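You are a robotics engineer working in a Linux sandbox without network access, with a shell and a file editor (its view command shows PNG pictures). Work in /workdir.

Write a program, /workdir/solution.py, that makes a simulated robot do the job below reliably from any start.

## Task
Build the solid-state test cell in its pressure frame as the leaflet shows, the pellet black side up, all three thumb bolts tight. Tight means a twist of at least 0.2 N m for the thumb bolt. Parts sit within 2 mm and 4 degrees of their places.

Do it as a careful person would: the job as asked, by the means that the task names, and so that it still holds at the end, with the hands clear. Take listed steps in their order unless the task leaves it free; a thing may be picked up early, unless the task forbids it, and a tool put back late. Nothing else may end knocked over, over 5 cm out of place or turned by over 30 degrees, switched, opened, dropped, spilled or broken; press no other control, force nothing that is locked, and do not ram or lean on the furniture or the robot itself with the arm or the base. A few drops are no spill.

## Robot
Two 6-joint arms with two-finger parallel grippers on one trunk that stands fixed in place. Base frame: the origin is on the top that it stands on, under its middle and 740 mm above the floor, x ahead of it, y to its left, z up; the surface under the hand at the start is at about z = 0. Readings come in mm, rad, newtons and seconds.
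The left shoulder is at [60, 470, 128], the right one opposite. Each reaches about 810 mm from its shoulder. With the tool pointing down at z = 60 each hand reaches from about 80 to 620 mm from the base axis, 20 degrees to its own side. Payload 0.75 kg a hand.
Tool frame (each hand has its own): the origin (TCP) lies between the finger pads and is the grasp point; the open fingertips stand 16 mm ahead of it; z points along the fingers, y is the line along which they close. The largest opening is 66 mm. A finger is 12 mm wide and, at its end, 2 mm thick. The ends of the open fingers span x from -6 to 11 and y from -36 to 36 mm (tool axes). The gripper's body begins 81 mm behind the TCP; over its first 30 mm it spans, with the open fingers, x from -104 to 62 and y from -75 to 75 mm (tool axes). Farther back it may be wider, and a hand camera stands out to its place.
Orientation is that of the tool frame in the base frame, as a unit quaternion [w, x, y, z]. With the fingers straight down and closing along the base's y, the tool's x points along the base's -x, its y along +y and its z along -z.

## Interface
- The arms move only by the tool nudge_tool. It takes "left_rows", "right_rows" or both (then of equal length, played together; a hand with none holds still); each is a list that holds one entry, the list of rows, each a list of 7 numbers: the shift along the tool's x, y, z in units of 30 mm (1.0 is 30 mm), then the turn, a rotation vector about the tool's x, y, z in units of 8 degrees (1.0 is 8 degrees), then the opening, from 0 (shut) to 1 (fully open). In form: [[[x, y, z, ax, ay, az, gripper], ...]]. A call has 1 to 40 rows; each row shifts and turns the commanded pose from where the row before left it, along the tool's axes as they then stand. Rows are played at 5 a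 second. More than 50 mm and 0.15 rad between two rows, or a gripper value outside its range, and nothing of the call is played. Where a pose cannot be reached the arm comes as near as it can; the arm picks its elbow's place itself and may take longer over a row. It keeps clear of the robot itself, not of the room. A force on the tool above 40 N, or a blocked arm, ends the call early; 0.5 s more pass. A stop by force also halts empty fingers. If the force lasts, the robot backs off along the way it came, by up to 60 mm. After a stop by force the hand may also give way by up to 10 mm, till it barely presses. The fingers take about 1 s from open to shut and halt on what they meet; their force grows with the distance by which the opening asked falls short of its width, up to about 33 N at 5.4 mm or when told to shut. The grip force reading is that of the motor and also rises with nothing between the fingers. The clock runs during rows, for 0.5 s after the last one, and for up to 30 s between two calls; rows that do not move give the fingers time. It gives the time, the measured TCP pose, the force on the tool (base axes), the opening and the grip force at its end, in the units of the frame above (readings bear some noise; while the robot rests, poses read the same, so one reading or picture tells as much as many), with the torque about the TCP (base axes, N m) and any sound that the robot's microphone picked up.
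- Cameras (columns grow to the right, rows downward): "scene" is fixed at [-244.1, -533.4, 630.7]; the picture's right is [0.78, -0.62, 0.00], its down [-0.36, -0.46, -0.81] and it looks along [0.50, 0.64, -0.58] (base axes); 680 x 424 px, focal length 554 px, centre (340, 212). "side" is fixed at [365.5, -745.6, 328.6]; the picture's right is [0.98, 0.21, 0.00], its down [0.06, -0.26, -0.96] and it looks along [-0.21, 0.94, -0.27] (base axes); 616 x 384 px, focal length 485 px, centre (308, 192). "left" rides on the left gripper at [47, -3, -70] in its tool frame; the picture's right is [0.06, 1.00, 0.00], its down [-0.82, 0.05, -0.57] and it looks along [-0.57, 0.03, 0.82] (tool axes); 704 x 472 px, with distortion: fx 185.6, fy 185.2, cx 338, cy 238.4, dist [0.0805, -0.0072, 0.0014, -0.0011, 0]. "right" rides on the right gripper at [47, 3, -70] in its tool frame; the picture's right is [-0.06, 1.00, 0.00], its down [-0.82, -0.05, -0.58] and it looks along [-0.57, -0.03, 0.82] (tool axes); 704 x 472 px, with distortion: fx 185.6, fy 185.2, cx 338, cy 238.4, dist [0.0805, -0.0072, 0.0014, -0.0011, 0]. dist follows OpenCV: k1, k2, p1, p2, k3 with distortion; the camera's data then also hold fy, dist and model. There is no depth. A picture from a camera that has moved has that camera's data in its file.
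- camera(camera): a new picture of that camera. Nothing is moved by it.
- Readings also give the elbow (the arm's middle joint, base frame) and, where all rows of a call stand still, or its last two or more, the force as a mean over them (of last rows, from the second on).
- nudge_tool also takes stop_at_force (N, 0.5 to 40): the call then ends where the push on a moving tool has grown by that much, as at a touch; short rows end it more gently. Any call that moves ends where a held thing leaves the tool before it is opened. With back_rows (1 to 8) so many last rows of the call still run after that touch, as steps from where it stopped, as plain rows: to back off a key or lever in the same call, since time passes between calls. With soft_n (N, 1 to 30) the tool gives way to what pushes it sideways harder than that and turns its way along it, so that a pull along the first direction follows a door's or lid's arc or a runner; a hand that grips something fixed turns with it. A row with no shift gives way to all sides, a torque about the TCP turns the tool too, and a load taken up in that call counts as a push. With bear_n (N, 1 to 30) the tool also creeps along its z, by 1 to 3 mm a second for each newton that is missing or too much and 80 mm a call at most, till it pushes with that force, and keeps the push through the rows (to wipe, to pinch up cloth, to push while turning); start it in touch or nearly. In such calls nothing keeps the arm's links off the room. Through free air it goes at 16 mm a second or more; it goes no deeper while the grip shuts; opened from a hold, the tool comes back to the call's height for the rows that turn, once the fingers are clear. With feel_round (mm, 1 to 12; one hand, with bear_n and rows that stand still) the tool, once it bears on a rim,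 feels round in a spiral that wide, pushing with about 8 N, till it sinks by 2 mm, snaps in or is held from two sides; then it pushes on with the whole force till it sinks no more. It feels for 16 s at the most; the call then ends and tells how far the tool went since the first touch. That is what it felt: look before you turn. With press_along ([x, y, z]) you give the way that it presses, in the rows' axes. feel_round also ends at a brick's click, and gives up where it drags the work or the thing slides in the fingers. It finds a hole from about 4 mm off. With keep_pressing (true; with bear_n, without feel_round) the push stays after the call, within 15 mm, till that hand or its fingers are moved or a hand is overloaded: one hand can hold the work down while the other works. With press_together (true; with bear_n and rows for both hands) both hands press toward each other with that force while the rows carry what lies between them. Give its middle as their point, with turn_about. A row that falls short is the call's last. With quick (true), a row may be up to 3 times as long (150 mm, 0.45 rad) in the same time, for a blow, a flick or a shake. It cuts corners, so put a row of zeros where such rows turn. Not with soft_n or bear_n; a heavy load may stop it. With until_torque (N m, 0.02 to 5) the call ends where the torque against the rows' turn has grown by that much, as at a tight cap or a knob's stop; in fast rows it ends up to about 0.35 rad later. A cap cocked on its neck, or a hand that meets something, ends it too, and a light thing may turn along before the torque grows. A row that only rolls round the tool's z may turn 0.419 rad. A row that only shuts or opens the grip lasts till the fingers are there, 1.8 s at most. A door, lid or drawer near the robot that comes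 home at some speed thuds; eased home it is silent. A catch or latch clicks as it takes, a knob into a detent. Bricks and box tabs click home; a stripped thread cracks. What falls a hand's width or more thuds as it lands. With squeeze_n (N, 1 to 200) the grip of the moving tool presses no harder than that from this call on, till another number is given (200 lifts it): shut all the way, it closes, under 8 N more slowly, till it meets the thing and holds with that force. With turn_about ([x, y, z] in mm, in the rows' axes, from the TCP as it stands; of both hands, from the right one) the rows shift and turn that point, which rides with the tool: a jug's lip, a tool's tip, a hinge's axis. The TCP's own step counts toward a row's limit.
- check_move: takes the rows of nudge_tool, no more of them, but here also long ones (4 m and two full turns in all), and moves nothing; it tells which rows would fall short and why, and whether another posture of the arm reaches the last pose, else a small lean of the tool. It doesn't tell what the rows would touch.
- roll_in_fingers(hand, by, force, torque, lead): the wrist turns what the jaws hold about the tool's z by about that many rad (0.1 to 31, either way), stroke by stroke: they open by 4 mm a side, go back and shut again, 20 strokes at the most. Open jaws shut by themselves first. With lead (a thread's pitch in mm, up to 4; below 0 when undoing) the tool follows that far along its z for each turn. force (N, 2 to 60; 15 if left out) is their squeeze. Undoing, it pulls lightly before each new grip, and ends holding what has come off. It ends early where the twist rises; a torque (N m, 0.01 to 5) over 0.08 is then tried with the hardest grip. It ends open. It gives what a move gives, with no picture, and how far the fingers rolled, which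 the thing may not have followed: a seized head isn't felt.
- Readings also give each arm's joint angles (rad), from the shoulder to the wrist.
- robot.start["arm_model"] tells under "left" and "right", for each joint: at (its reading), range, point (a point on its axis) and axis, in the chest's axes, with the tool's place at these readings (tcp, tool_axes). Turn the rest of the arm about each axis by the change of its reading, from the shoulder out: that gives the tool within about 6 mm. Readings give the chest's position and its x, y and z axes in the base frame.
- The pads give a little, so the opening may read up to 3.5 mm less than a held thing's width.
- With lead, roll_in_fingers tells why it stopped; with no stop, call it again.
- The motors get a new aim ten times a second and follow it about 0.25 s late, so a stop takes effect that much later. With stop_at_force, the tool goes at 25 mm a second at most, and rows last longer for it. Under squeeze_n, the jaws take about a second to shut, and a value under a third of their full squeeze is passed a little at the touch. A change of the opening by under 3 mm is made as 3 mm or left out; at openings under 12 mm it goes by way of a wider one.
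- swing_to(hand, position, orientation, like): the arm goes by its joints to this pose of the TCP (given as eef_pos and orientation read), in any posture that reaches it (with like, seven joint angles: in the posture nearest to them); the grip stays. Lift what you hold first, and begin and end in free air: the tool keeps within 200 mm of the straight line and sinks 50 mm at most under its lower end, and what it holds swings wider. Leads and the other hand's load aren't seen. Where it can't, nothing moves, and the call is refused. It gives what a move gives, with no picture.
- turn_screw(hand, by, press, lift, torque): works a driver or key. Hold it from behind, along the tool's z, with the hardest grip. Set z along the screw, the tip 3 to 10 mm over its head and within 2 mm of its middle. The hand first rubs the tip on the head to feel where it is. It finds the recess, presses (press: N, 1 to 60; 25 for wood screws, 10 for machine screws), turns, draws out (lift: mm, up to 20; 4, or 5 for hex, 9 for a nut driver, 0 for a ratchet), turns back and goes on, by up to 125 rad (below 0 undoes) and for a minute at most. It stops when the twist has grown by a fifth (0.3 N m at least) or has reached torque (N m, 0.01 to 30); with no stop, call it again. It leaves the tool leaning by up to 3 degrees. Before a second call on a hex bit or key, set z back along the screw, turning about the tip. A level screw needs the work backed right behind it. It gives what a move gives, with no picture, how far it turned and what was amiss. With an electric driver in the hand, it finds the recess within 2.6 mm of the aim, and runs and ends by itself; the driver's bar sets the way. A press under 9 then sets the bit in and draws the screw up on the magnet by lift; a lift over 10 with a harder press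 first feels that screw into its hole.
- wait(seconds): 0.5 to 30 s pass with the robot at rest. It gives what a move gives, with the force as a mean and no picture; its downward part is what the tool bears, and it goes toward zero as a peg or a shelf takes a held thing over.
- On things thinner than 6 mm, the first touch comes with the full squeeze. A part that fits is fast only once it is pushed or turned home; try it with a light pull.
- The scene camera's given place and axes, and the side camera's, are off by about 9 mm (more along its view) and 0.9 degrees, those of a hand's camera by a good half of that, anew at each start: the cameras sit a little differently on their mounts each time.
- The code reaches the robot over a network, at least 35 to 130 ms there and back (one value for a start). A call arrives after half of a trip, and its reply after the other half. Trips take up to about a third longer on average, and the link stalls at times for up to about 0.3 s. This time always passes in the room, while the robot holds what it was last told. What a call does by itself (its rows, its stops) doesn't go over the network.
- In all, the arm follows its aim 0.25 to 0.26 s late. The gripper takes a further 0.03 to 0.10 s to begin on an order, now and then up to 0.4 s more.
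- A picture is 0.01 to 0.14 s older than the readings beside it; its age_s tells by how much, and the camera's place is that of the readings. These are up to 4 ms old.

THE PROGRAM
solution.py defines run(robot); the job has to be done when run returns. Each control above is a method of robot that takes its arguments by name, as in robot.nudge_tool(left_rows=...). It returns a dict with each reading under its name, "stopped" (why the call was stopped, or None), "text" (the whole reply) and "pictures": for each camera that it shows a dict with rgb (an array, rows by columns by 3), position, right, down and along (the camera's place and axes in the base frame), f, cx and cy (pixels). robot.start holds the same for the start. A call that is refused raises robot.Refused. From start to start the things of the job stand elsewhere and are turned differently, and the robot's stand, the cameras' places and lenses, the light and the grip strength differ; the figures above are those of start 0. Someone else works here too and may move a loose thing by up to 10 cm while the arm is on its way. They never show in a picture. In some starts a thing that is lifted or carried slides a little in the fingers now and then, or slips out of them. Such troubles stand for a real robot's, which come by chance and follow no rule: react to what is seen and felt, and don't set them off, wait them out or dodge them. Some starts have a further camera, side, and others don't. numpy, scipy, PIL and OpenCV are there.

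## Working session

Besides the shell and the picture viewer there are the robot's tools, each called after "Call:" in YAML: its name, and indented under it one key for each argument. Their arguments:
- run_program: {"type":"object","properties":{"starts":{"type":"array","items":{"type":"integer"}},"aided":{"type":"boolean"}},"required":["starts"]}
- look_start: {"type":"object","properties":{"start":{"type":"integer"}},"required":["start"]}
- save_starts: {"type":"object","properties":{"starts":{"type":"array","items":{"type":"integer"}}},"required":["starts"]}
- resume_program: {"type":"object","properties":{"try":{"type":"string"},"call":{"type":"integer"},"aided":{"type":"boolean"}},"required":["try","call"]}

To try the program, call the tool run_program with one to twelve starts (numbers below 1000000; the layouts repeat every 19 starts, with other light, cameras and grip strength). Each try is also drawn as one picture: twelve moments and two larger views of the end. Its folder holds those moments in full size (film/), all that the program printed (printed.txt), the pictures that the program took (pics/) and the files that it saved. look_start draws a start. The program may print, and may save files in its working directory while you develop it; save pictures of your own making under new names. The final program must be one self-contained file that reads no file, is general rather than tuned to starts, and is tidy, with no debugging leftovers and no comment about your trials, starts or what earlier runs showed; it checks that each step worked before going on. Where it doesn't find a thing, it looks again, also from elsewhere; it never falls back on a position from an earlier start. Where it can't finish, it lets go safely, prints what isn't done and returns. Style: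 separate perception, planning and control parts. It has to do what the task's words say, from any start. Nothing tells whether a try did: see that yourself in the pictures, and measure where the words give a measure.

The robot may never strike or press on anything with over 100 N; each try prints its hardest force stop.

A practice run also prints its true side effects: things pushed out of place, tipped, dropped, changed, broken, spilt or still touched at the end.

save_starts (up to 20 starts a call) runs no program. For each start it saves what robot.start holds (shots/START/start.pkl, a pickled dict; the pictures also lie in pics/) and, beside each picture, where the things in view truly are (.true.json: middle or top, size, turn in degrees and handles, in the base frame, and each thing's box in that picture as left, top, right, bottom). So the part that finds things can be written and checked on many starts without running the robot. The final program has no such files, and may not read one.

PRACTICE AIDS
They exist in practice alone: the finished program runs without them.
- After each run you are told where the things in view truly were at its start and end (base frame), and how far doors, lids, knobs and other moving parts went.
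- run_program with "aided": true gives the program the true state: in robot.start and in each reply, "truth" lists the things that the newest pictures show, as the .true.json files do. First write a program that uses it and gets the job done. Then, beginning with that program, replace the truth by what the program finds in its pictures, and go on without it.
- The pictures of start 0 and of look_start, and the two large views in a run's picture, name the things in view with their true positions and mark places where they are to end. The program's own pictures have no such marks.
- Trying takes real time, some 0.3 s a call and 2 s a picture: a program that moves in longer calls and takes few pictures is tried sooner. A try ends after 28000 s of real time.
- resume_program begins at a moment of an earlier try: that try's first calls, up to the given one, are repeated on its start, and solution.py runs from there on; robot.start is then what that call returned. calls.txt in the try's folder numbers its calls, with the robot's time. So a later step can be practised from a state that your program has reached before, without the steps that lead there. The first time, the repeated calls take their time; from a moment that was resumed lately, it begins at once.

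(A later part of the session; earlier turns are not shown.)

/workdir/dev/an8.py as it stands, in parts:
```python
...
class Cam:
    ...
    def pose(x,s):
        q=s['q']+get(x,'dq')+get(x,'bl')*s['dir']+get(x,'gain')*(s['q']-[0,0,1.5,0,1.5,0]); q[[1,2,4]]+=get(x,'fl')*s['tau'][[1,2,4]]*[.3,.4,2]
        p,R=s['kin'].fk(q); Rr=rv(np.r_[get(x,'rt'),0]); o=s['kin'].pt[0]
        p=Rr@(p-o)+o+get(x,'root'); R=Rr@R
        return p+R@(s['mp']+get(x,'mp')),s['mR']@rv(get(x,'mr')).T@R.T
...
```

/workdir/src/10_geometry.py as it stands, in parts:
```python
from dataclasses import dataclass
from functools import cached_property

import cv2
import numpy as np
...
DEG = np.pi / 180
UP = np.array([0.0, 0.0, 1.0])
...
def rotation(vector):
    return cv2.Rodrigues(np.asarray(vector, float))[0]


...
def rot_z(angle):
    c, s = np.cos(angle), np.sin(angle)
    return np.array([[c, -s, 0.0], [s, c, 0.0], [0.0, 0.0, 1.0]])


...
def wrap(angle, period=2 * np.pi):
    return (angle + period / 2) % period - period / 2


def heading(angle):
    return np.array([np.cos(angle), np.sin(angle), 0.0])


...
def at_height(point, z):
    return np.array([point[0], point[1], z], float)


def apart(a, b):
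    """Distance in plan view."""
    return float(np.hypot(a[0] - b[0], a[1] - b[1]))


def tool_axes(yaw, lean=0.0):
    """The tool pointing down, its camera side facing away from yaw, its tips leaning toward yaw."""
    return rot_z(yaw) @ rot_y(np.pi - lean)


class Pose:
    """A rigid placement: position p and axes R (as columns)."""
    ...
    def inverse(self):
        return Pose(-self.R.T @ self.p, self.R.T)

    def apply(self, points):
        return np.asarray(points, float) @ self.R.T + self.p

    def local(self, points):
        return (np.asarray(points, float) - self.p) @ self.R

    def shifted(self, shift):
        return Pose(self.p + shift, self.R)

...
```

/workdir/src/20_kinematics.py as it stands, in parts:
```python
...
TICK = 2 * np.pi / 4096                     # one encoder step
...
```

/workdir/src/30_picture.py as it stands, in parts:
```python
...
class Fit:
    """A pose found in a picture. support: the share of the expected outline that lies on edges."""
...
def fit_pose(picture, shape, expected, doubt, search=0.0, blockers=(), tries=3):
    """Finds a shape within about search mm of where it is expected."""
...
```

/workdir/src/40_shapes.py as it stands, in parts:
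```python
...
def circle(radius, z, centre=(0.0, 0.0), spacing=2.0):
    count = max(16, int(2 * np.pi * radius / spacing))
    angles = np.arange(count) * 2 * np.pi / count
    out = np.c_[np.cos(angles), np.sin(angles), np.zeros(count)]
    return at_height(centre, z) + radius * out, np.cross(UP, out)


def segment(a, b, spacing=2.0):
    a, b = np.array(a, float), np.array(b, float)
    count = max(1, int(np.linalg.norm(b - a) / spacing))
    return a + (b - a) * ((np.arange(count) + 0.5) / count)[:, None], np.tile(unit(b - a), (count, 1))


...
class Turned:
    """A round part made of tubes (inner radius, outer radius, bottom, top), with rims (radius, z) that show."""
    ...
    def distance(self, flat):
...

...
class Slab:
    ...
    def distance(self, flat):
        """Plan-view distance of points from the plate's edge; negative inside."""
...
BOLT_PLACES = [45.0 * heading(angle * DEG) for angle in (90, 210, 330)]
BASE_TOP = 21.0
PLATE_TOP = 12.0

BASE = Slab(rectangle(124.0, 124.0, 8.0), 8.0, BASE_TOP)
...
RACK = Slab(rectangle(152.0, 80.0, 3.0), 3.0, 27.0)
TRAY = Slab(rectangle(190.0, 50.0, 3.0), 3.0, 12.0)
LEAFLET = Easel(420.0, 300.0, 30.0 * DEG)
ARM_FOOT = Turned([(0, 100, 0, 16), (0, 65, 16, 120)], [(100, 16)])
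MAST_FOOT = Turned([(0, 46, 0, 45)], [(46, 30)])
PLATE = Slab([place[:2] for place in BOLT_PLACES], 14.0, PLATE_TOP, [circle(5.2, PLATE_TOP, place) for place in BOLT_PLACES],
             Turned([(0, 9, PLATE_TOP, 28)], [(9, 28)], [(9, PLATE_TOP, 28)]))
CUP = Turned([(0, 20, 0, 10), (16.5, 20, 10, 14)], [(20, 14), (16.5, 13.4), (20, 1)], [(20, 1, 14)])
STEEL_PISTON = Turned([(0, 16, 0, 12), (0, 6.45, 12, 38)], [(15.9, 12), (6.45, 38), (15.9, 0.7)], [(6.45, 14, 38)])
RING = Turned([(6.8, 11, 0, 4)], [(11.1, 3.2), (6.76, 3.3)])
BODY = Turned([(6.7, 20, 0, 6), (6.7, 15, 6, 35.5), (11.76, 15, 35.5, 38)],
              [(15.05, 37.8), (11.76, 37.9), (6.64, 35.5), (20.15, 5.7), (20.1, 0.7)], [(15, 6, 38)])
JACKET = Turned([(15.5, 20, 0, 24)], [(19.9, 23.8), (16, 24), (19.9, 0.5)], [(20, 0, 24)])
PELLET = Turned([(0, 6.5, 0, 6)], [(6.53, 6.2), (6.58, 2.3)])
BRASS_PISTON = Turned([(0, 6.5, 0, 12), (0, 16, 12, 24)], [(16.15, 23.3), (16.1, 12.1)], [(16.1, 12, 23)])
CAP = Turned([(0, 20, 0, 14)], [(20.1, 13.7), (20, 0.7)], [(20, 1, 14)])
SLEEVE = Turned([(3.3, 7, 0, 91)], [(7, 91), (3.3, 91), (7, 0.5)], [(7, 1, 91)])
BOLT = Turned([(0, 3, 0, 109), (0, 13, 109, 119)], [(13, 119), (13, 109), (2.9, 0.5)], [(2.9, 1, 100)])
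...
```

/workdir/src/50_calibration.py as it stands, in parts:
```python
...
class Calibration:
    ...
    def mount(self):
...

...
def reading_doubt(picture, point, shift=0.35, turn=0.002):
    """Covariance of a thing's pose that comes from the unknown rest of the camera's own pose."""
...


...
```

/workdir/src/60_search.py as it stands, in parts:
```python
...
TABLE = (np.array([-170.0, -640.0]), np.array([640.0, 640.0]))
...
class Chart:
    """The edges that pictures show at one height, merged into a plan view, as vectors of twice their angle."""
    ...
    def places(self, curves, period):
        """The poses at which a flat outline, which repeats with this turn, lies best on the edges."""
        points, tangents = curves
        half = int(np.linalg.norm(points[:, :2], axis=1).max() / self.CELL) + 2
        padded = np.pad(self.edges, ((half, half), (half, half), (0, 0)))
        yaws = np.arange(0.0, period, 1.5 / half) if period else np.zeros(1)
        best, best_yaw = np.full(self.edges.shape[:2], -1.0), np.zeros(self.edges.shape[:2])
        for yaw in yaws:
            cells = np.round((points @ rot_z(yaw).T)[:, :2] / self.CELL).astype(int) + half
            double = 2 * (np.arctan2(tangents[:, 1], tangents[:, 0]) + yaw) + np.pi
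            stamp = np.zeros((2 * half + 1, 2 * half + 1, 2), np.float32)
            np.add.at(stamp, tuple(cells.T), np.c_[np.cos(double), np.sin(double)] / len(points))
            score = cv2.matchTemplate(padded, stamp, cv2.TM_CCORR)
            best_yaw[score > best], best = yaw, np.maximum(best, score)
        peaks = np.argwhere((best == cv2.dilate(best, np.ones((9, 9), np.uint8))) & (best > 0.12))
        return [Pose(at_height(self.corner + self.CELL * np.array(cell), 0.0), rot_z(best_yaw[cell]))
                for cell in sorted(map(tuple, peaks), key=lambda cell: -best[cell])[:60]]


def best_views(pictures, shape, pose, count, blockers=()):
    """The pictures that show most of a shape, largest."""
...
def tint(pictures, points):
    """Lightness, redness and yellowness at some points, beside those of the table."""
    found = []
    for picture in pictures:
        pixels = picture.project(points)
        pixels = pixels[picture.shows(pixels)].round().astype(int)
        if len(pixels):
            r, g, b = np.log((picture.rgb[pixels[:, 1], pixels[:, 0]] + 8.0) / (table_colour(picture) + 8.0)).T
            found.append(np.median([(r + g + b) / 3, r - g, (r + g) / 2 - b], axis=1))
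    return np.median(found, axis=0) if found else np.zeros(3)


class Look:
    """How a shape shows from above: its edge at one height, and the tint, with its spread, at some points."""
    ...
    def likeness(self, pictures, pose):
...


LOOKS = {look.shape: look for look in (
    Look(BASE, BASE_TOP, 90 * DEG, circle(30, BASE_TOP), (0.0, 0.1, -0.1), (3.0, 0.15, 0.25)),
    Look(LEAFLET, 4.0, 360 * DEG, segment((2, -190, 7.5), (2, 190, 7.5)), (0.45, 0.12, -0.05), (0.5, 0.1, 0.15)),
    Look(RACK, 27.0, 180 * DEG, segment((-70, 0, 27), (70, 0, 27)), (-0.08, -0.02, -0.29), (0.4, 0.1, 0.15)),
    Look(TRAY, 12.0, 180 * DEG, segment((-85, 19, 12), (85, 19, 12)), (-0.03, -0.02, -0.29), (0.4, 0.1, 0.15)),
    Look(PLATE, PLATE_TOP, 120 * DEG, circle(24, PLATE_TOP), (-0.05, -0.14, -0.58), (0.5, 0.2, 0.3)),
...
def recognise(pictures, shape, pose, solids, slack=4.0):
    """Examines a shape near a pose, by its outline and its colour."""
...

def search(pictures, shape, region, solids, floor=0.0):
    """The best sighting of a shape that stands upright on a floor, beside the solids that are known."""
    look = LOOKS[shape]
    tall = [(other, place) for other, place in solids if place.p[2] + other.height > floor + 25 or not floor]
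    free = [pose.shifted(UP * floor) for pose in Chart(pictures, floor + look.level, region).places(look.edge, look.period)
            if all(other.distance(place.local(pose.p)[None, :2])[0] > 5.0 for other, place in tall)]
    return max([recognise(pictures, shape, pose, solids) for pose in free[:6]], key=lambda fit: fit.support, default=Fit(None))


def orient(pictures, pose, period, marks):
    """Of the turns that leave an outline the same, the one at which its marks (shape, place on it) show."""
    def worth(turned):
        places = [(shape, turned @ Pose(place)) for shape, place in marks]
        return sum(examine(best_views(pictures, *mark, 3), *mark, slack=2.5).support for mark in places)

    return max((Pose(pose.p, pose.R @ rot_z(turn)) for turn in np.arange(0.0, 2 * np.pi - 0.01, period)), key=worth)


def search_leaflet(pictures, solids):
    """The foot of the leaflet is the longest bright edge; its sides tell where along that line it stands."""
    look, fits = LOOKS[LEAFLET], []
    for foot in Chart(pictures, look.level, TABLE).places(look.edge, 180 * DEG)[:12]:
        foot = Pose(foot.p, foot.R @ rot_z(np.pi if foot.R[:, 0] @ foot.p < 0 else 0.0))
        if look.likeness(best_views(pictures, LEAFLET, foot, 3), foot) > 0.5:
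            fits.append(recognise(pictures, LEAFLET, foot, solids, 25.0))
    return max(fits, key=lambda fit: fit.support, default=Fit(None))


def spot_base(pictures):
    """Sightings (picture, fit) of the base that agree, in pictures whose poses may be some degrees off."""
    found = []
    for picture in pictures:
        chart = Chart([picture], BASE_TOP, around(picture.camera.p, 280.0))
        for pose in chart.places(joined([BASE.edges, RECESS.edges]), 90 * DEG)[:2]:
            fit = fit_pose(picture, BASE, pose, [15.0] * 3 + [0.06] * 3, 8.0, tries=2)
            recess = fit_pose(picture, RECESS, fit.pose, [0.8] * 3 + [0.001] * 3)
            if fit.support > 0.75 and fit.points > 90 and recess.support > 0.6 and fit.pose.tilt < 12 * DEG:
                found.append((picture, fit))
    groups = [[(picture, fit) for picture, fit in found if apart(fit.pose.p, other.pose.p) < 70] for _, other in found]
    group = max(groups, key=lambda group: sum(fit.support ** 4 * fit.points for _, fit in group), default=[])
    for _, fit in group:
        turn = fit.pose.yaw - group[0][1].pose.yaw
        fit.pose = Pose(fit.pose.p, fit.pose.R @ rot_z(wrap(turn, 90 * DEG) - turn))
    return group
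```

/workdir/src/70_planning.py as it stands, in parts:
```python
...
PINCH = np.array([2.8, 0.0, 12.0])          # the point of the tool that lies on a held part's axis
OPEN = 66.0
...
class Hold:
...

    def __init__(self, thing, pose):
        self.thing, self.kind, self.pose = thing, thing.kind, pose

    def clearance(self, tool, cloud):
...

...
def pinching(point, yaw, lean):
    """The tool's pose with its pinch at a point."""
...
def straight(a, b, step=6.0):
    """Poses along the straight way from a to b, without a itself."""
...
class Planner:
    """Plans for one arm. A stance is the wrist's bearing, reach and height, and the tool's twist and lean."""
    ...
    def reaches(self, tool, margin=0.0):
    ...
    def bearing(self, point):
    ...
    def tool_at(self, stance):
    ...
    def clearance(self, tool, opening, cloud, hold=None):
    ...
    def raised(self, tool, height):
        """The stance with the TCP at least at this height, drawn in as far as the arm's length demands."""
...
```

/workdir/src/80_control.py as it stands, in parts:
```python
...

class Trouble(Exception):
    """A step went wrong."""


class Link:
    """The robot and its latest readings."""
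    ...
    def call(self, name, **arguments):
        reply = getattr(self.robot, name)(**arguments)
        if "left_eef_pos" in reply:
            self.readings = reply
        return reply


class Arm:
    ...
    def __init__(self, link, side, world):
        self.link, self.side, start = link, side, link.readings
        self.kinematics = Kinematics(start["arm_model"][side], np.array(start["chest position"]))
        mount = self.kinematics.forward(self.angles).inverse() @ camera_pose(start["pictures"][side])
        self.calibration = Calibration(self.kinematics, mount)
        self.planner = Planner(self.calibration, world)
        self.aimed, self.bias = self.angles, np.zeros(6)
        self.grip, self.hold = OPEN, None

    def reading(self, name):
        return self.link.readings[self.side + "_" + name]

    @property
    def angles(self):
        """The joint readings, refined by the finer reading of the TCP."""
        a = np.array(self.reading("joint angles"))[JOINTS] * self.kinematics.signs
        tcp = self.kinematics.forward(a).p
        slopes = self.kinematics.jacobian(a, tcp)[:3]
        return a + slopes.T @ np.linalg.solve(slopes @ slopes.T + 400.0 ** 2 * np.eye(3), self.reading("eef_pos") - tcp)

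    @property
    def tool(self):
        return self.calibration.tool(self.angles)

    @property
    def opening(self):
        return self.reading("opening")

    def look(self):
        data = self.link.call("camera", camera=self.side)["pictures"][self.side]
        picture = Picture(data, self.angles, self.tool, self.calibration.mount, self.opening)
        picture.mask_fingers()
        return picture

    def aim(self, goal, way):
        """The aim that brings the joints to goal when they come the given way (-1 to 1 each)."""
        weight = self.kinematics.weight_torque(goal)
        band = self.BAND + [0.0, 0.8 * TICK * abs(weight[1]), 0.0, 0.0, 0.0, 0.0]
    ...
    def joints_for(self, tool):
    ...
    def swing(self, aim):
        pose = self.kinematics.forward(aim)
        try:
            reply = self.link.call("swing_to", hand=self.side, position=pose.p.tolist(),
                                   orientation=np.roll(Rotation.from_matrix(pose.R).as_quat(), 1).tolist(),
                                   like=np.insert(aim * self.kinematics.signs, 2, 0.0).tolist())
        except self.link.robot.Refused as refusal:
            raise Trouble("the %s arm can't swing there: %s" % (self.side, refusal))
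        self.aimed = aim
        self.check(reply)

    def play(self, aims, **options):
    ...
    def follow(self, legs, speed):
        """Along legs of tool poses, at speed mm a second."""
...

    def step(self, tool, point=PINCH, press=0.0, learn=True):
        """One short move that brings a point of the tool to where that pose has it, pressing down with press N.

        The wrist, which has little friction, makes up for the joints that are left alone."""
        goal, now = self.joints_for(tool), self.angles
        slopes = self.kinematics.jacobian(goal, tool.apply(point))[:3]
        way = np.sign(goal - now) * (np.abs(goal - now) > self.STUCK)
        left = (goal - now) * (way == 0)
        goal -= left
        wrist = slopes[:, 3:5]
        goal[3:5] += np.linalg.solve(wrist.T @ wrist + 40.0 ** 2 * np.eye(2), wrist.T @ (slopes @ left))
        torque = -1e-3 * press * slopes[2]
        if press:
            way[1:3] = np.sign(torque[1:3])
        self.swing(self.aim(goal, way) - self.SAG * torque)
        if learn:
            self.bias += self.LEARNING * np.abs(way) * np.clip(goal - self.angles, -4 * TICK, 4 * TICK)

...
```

View /workdir/tmp/s.png

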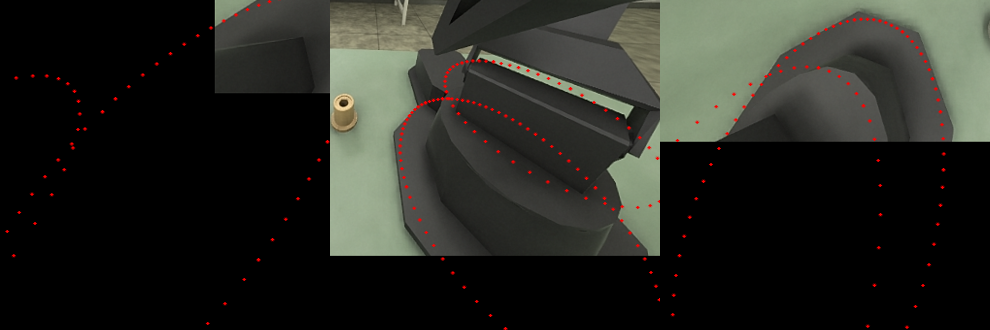

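```bash
cd /workdir && python3 - <<'E'
import re
s=open('src/40_shapes.py').read()
s=s.replace("PLATE_TOP = 12.0","PLATE_TOP = 13.6").replace("ARM_FOOT = Turned([(0, 100, 0, 16), (0, 65, 16, 120)], [(100, 16)])","ARM_FOOT = Turned([(0, 105, 0, 12), (0, 70, 12, 120)], [(105, 12)])")
open('src/40_shapes.py','w').write(s)

s=open('src/60_search.py').read()
s=s.replace('''        return [Pose(at_height(self.corner + self.CELL * np.array(cell), 0.0), rot_z(best_yaw[cell]))
                for cell in sorted(map(tuple, peaks), key=lambda cell: -best[cell])[:60]]''','''        kept = []
        for cell in sorted(map(tuple, peaks), key=lambda cell: -best[cell])[:600]:
            if len(kept) < 50 and all(apart(cell, other) > 0.4 * half for other in kept):
                kept.append(cell)
        return [Pose(at_height(self.corner + self.CELL * np.array(cell), 0.0), rot_z(best_yaw[cell])) for cell in kept]''')
s=s.replace("return np.median(found, axis=0) if found else np.zeros(3)","return np.median(found, axis=0) if found else np.full(3, 9.0)")
s=s.replace("Look(LEAFLET, 4.0, 360 * DEG, segment((2, -190, 7.5), (2, 190, 7.5)), (0.45, 0.12, -0.05), (0.5, 0.1, 0.15))","Look(LEAFLET, 4.0, 180 * DEG, segment((30, -190, 56), (30, 190, 56)), (0.3, 0.12, -0.04), (0.6, 0.1, 0.15))")
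a=s.index("def search(pictures"); b=s.index("def orient(")
s=s[:a]+'''def floor_under(point, solids):
    return max([place.p[2] + shape.height for shape, place in solids
                if shape.distance(place.local(point)[None, :2])[0] < 4.0], default=0.0)


def search(pictures, shape, region, solids, floor=0.0):
    """The best sighting of a shape that stands upright on the table, or on a known solid of this height."""
    look = LOOKS[shape]
    free = [pose.shifted(UP * floor) for pose in Chart(pictures, floor + look.level, region).places(look.edge, look.period)
            if abs(floor_under(pose.p, solids) - floor) < 2.0]
    return best_of(recognise(pictures, shape, pose, solids) for pose in free[:6])


def best_of(fits):
    return max(fits, key=lambda fit: fit.support, default=Fit(None))


'''+s[b:]
a=s.index("def search_leaflet("); b=s.index("def spot_base(")
s=s[:a]+'''def search_leaflet(pictures, solids):
    """The foot of the leaflet is a long bright edge; its sides tell where along that line it stands."""
    look, fits = LOOKS[LEAFLET], []
    for foot in Chart(pictures, look.level, TABLE).places(look.edge, look.period)[:20]:
        foot = Pose(foot.p, foot.R @ rot_z(np.pi if foot.R[:, 0] @ foot.p < 0 else 0.0))
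        if len(fits) < 9 and look.likeness(best_views(pictures, LEAFLET, foot, 3), foot) > 0.5:
            fits += [recognise(pictures, LEAFLET, foot @ Pose([0, along, 0]), solids, 25.0) for along in (0, -45, 45)]
    return best_of(fits)


'''+s[b:]
s+='''

def tool_doubt(tool, spreads):
    """Covariance of a pose, from spreads along and about the axes of a tool."""
    turn = np.kron(np.eye(2), tool.R)
    return turn @ np.diag(np.square(spreads)) @ turn.T


def see_loose(picture, thing, world, search):
    """Fits a part that rests upright near its known place."""
    shape, slack = thing.kind.shape, max(3.0, 0.7 * search)
    doubt = [slack, slack, 0.6, 0.001, 0.001, 0.08 if shape is PLATE else 0.001]
    return fit_pose(picture, shape, thing.pose, doubt, search, world.blockers(thing.pose.p, [thing]))


def see_held(picture, hold, world):
    """Fits the part in the fingers, which may have slid or pivoted between the pads."""
    shape, expected = hold.kind.shape, picture.tool @ hold.pose
    blockers, spin = world.blockers(expected.p, [hold.thing]), 0.02 if shape is PLATE else 0.012
    fit = fit_pose(picture, shape, expected, tool_doubt(picture.tool, [1.0, 0.8, 0.7, 0.012, 0.012, spin]), 3.0, blockers)
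    if fit.support < hold.support - 0.12:
        doubt = tool_doubt(picture.tool, [3.0, 1.0, 3.0, 0.02, 0.08, spin])
        pivot, pivoted = picture.tool.apply(PINCH), []
        for angle in (0.0, -0.1, 0.1):
            turn = rotation(picture.tool.R[:, 1] * angle)
            pivoted.append(Pose(pivot + turn @ (expected.p - pivot), turn @ expected.R))
        slid = best_of(fit_pose(picture, shape, pose, doubt, 8.0, blockers) for pose in pivoted)
        fit = slid if slid.support > fit.support + 0.1 else fit
    return fit


def in_front(picture, world, point, hold, without):
    """What may hide things near a point, the held part included."""
    if hold is None:
        return world.blockers(point, without)
    return world.blockers(point, without + [hold.thing]) + [(hold.kind.shape, picture.tool @ hold.pose)]


def see_base(picture, world, hold=None):
    """The base as it lies in this picture, or None where it is hidden. Raises Missing where it has gone."""
    blockers = in_front(picture, world, world.base.p, hold, [BASE])
    doubt = reading_doubt(picture, world.base.p, 1.5, 0.003) + np.diag(np.square([0, 0, 0, 0, 0, 0.01]))
    fit = fit_pose(picture, BASE, world.base, doubt, 4.0, blockers)
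    if fit.points > 30 and fit.support < 0.6:
        fit = fit_pose(picture, BASE, world.base, doubt + np.diag(np.square([8, 8, 0, 0, 0, 0.08])), 15.0, blockers)
    if fit.points > 60 and fit.support < 0.4:
        raise Missing(BASE)
    return fit.pose if fit.points > 30 and fit.support > 0.6 else None


def see_fitted(picture, thing, base, world, hold=None, slack=1.0):
    """Fits a part that sits in the frame, where the base has this pose."""
    shape, expected = thing.kind.shape, base @ thing.fitted
    doubt = [slack, slack, 0.3 * slack, 0.004 * slack, 0.004 * slack, 0.015 if shape is PLATE else 0.001]
    return fit_pose(picture, shape, expected, doubt, 1.0 + 1.5 * slack, in_front(picture, world, expected.p, hold, [thing]))
'''
open('src/60_search.py','w').write(s)
E
cat > src/45_parts.py <<'E'


# =====================================================================
# The parts and what is known about them
# =====================================================================

@dataclass(frozen=True)
class Kind:
    """What is known of a part beforehand. Heights are those of its underside, in mm."""

    name: str
    shape: object
    entry: float        # where it first meets the cell
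    release: float      # as deep as the fingers can take it
    seat: float         # where it ends
    tips: float         # the fingertips hold it this far above its underside
    width: float        # and it is this wide there
    squeeze: float      # N
    mate: object = None     # the shape that centres it, if that is not the base

    @property
    def engaged(self):
        """Below this height the part has gone in."""
        return self.release + min(3.0, (self.entry - self.release) / 2)


class Kinds:
    cup = Kind("white cup", CUP, 21.0, 17.0, 17.0, 6.0, 40.0, 15.0)
    steel_piston = Kind("steel piston", STEEL_PISTON, 31.0, 27.0, 27.0, 20.0, 13.0, 20.0, CUP)
    lower_ring = Kind("lower seal ring", RING, 65.0, 39.0, 39.0, 0.8, 22.0, 3.0, STEEL_PISTON)
    body = Kind("cell body", BODY, 65.0, 43.0, 43.0, 18.0, 30.0, 15.0, STEEL_PISTON)
    jacket = Kind("steel jacket", JACKET, 81.0, 49.0, 49.0, 8.0, 40.0, 20.0, BODY)
    pellet = Kind("pellet", PELLET, 78.2, 74.8, 65.0, 3.3, 13.0, 6.0, BODY)
    upper_ring = Kind("upper seal ring", RING, 81.0, 78.5, 78.2, 2.0, 22.0, 3.0, BODY)
    brass_piston = Kind("brass piston", BRASS_PISTON, 82.5, 71.0, 71.0, 14.0, 32.0, 20.0, BODY)
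    cap = Kind("black cap", CAP, 95.0, 91.0, 91.0, 4.0, 40.0, 15.0, BRASS_PISTON)
    sleeve = Kind("spacer sleeve", SLEEVE, 21.0, 15.5, 15.5, 72.0, 14.0, 20.0)
    plate = Kind("pressure plate", PLATE, 106.5, 101.0, 101.0, 17.0, 18.0, 30.0)
    bolt = Kind("thumb bolt", BOLT, 115.0, 14.3, 14.3, 110.5, 26.0, 20.0, PLATE)


CENTRE = np.zeros(3)
LOOSE = [Kinds.plate, Kinds.cup, Kinds.cap, Kinds.body, Kinds.brass_piston, Kinds.jacket, Kinds.steel_piston]
CONTENTS = {RACK: [(Kinds.sleeve, (x, -25.0, 8.0)) for x in (-52.0, 0.0, 52.0)]
                  + [(Kinds.bolt, (x, 23.0, 3.5)) for x in (-52.0, 0.0, 52.0)],
            TRAY: [(Kinds.pellet, (-21.5, 0.0, 22.0)), (Kinds.upper_ring, (22.5, 0.0, 22.0)),
                   (Kinds.lower_ring, (68.5, 0.0, 22.0))]}
LEAFLET_STEPS = ([(kind, CENTRE) for kind in (Kinds.cup, Kinds.steel_piston, Kinds.lower_ring, Kinds.body, Kinds.jacket,
                                              Kinds.pellet, Kinds.upper_ring, Kinds.brass_piston, Kinds.cap)]
                 + [(Kinds.sleeve, place) for place in BOLT_PLACES] + [(Kinds.plate, CENTRE)]
                 + [(Kinds.bolt, place) for place in BOLT_PLACES])


class Trouble(Exception):
    """A step went wrong."""


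class Missing(Trouble):
    """A part, or the base, is not where it was expected."""

    def __init__(self, what):
        super().__init__("the %s is not where it was" % ("base" if what is BASE else what.kind.name))
        self.what = what


class Thing:
    """One part, where it was last seen. Once it is fitted, its pose is kept relative to the base."""

    def __init__(self, kind, pose, holder=None):
        self.kind, self.pose, self.holder, self.fitted = kind, pose, holder, None


class World:
    """All that is known to stand on the table."""

    MAST = np.vstack([circle(34.0, z, (-0.25 * z, 0.0), 10.0)[0] for z in range(60, 500, 15)])

    def __init__(self):
        self.base, self.things, self.fixtures = None, [], {}
        self.robot = [(MAST_FOOT, Pose(CENTRE))]

    def move_base(self, pose):
        self.base = Pose(at_height(pose.p, 0.0), rot_z(pose.yaw))
        for thing in self.things:
            if thing.fitted is not None:
                thing.pose = self.base @ thing.fitted

    def move_holder(self, shape, pose):
        for thing in self.things:
            if thing.holder is shape:
                thing.pose = pose @ self.fixtures[shape].inverse() @ thing.pose
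        self.fixtures[shape] = pose

    def fitted(self, shape):
        return [thing for thing in self.things if thing.fitted is not None and thing.kind.shape is shape]

    def solids(self, without=()):
        """Shape and pose of everything."""
        known = list(self.fixtures.items()) + ([] if self.base is None else [(BASE, self.base)])
        return (self.robot + [(shape, pose) for shape, pose in known if shape not in without]
                + [(thing.kind.shape, thing.pose) for thing in self.things if thing not in without])

    def blockers(self, point, without=()):
        return [(shape, pose) for shape, pose in self.solids(without) if apart(pose.p, point) < shape.radius + 130]

    def cloud(self, without=()):
        return np.vstack([self.MAST] + [pose.apply(shape.surface) for shape, pose in self.solids(without)])
E
python3 - <<'E'
s=open('/workdir/src/70_planning.py').read()
s=s.replace('''    def __init__(self, thing, pose):
        self.thing, self.kind, self.pose = thing, thing.kind, pose
''','''    def __init__(self, thing, pose, support, taken_at):
        self.thing, self.kind, self.pose = thing, thing.kind, pose
        self.support, self.taken_at = support, taken_at
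''')
s+='''
    def viewpoints(self, point, distance, count, opening, hold=None):
        """Tool poses, well apart, from which the camera has a point in its free view."""
        cloud, found = self.world.cloud([] if hold is None else [hold.thing]), []
        sight = self.calibration.mount.p + distance * np.array([-0.12, 0.0, 1.0])
        for lean in np.array([0, 20, 35, 50]) * DEG:
            for twist in np.array([0, 75, -75, 35, -35, 110, -110, 150, -150]) * DEG:
                axes = tool_axes(self.bearing(point) + twist, lean)
                tool = Pose(point - axes @ sight, axes)
                if (len(found) < count and all(abs(wrap(twist - other)) > 60 * DEG for other, _ in found)
                        and self.reaches(tool, 0.03) and self.clearance(tool, opening, cloud, hold) > 25):
                    found.append((twist, tool))
        return [tool for _, tool in sorted(found, key=lambda view: view[0])]

    def base_views(self):
        """Tool poses round the base, in postures that differ enough to tell the joints' errors apart."""
        base, cloud, views = self.world.base.p, self.world.cloud(), []
        for twist, lean, height in ((70, 0, 130), (120, 15, 90), (40, -20, 110), (-20, 30, 70), (-40, 0, 100),
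                                    (-70, 0, 60), (-120, 15, 150)):
            yaw, lean = self.bearing(base) + twist * DEG, lean * DEG
            stance = self.stance(pinching(base + UP * height + heading(yaw) * (20 - height * np.tan(lean)), yaw, lean))
            stance[0] = np.clip(stance[0], self.kinematics.low[0] + 0.06, self.kinematics.high[0] - 0.06)
            low = self.tool_at(stance)
            tools = (self.tool_at(self.raised(low, low.p[2] + up) * [1, 0.98, 1, 1, 1]) for up in range(0, 150, 20))
            views += list(islice((t for t in tools if self.reaches(t, 0.03) and self.clearance(t, OPEN, cloud) > 30), 1))
        return views

    def overview(self, round_):
        """Tool poses high over this arm's half of the table; each round has other ones."""
        side, shift = np.sign(self.kinematics.shoulder[1]), np.array([-30.0, 30.0, 10.0, 25.0, 0.0]) * [0, 1, -0.7][round_]
        views = np.array([(280, 130, 235, -10, 35), (300, 170, 220, 0, 0), (190, 160, 220, -10, 0),
                          (110, 190, 220, -135, 20), (140, 270, 220, -170, 0), (110, 330, 220, -185, 28),
                          (210, 420, 220, 10, 0), (340, 420, 220, 0, 12), (340, 290, 240, 0, 30)]) + shift
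        tools = [Pose([x, side * y, z], tool_axes(side * yaw * DEG, lean * DEG)) for x, y, z, yaw, lean in views]
        return [tool for tool in tools if self.reaches(tool, 0.02)]

    @property
    def parking(self):
        return self.tool_at(np.array([0.2 * np.sign(self.kinematics.shoulder[1]), 230.0, 470.0, 0.0, 0.0]))
'''
open('/workdir/src/70_planning.py','w').write(s)

s=open('/workdir/src/10_geometry.py').read()
s=s.replace("from functools import cached_property\n","from functools import cached_property\nfrom itertools import islice, takewhile\n")
open('/workdir/src/10_geometry.py','w').write(s)

s=open('/workdir/src/80_control.py').read()
s=s.replace('''class Trouble(Exception):
    """A step went wrong."""


''','')
s=s.replace('''        reply = getattr(self.robot, name)(**arguments)
''','''        try:
            reply = getattr(self.robot, name)(**arguments)
        except self.robot.Refused as refusal:
            raise Trouble("%s was refused: %s" % (name, refusal))
''')
s=s.replace('''        try:
            reply = self.link.call("swing_to", hand=self.side, position=pose.p.tolist(),
                                   orientation=np.roll(Rotation.from_matrix(pose.R).as_quat(), 1).tolist(),
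                                   like=np.insert(aim * self.kinematics.signs, 2, 0.0).tolist())
        except self.link.robot.Refused as refusal:
            raise Trouble("the %s arm can't swing there: %s" % (self.side, refusal))
''','''        reply = self.link.call("swing_to", hand=self.side, position=pose.p.tolist(),
                               orientation=np.roll(Rotation.from_matrix(pose.R).as_quat(), 1).tolist(),
                               like=np.insert(aim * self.kinematics.signs, 2, 0.0).tolist())
''')
s=s.replace('''        self.planner = Planner(self.calibration, world)
''','''        self.planner = Planner(self.calibration, world)
        world.robot.append((ARM_FOOT, Pose(at_height(self.kinematics.shoulder, 0.0))))
''')
s=s.replace('''    def step(self, tool''','''    def rise(self, height):
        """Straight up, as far as the arm reaches."""
        way = list(takewhile(lambda tool: self.planner.reaches(tool, -0.05), straight(self.tool, self.tool.shifted(UP * height), 3.0)))
        if way:
            self.follow([way], 50.0)

    def relax(self):
        """Stops pressing on whatever the hand touches."""
        self.swing(self.aim(self.angles, 0.0))

    def step(self, tool''')
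s+='''
    @property
    def gripped(self):
        """The fingers stand as wide as the held part."""
        return self.hold is not None and -4.0 < self.opening - self.hold.kind.width < 1.5

    def turn(self, way, torque):
        """Along tool poses about an upright axis. True if a twist of this many N m ended it."""
        goals = [self.joints_for(tool) for tool in way]
        aims = [self.aim(goal, np.clip((goal - before) / TICK, -1, 1)) for before, goal in zip([self.angles] + goals, goals)]
        try:
            self.play(aims, until_torque=torque)
        except Trouble:
            if "torque" not in (self.link.readings["stopped"] or ""):
                raise
            return True
        return False
'''
open('/workdir/src/80_control.py','w').write(s)
E
grep -n "until_torque\|torque" -r runs/*/printed.txt | head -5 | cut -c1-250; grep -l until_torque dev/e*.py
```

```text
(no output)
```

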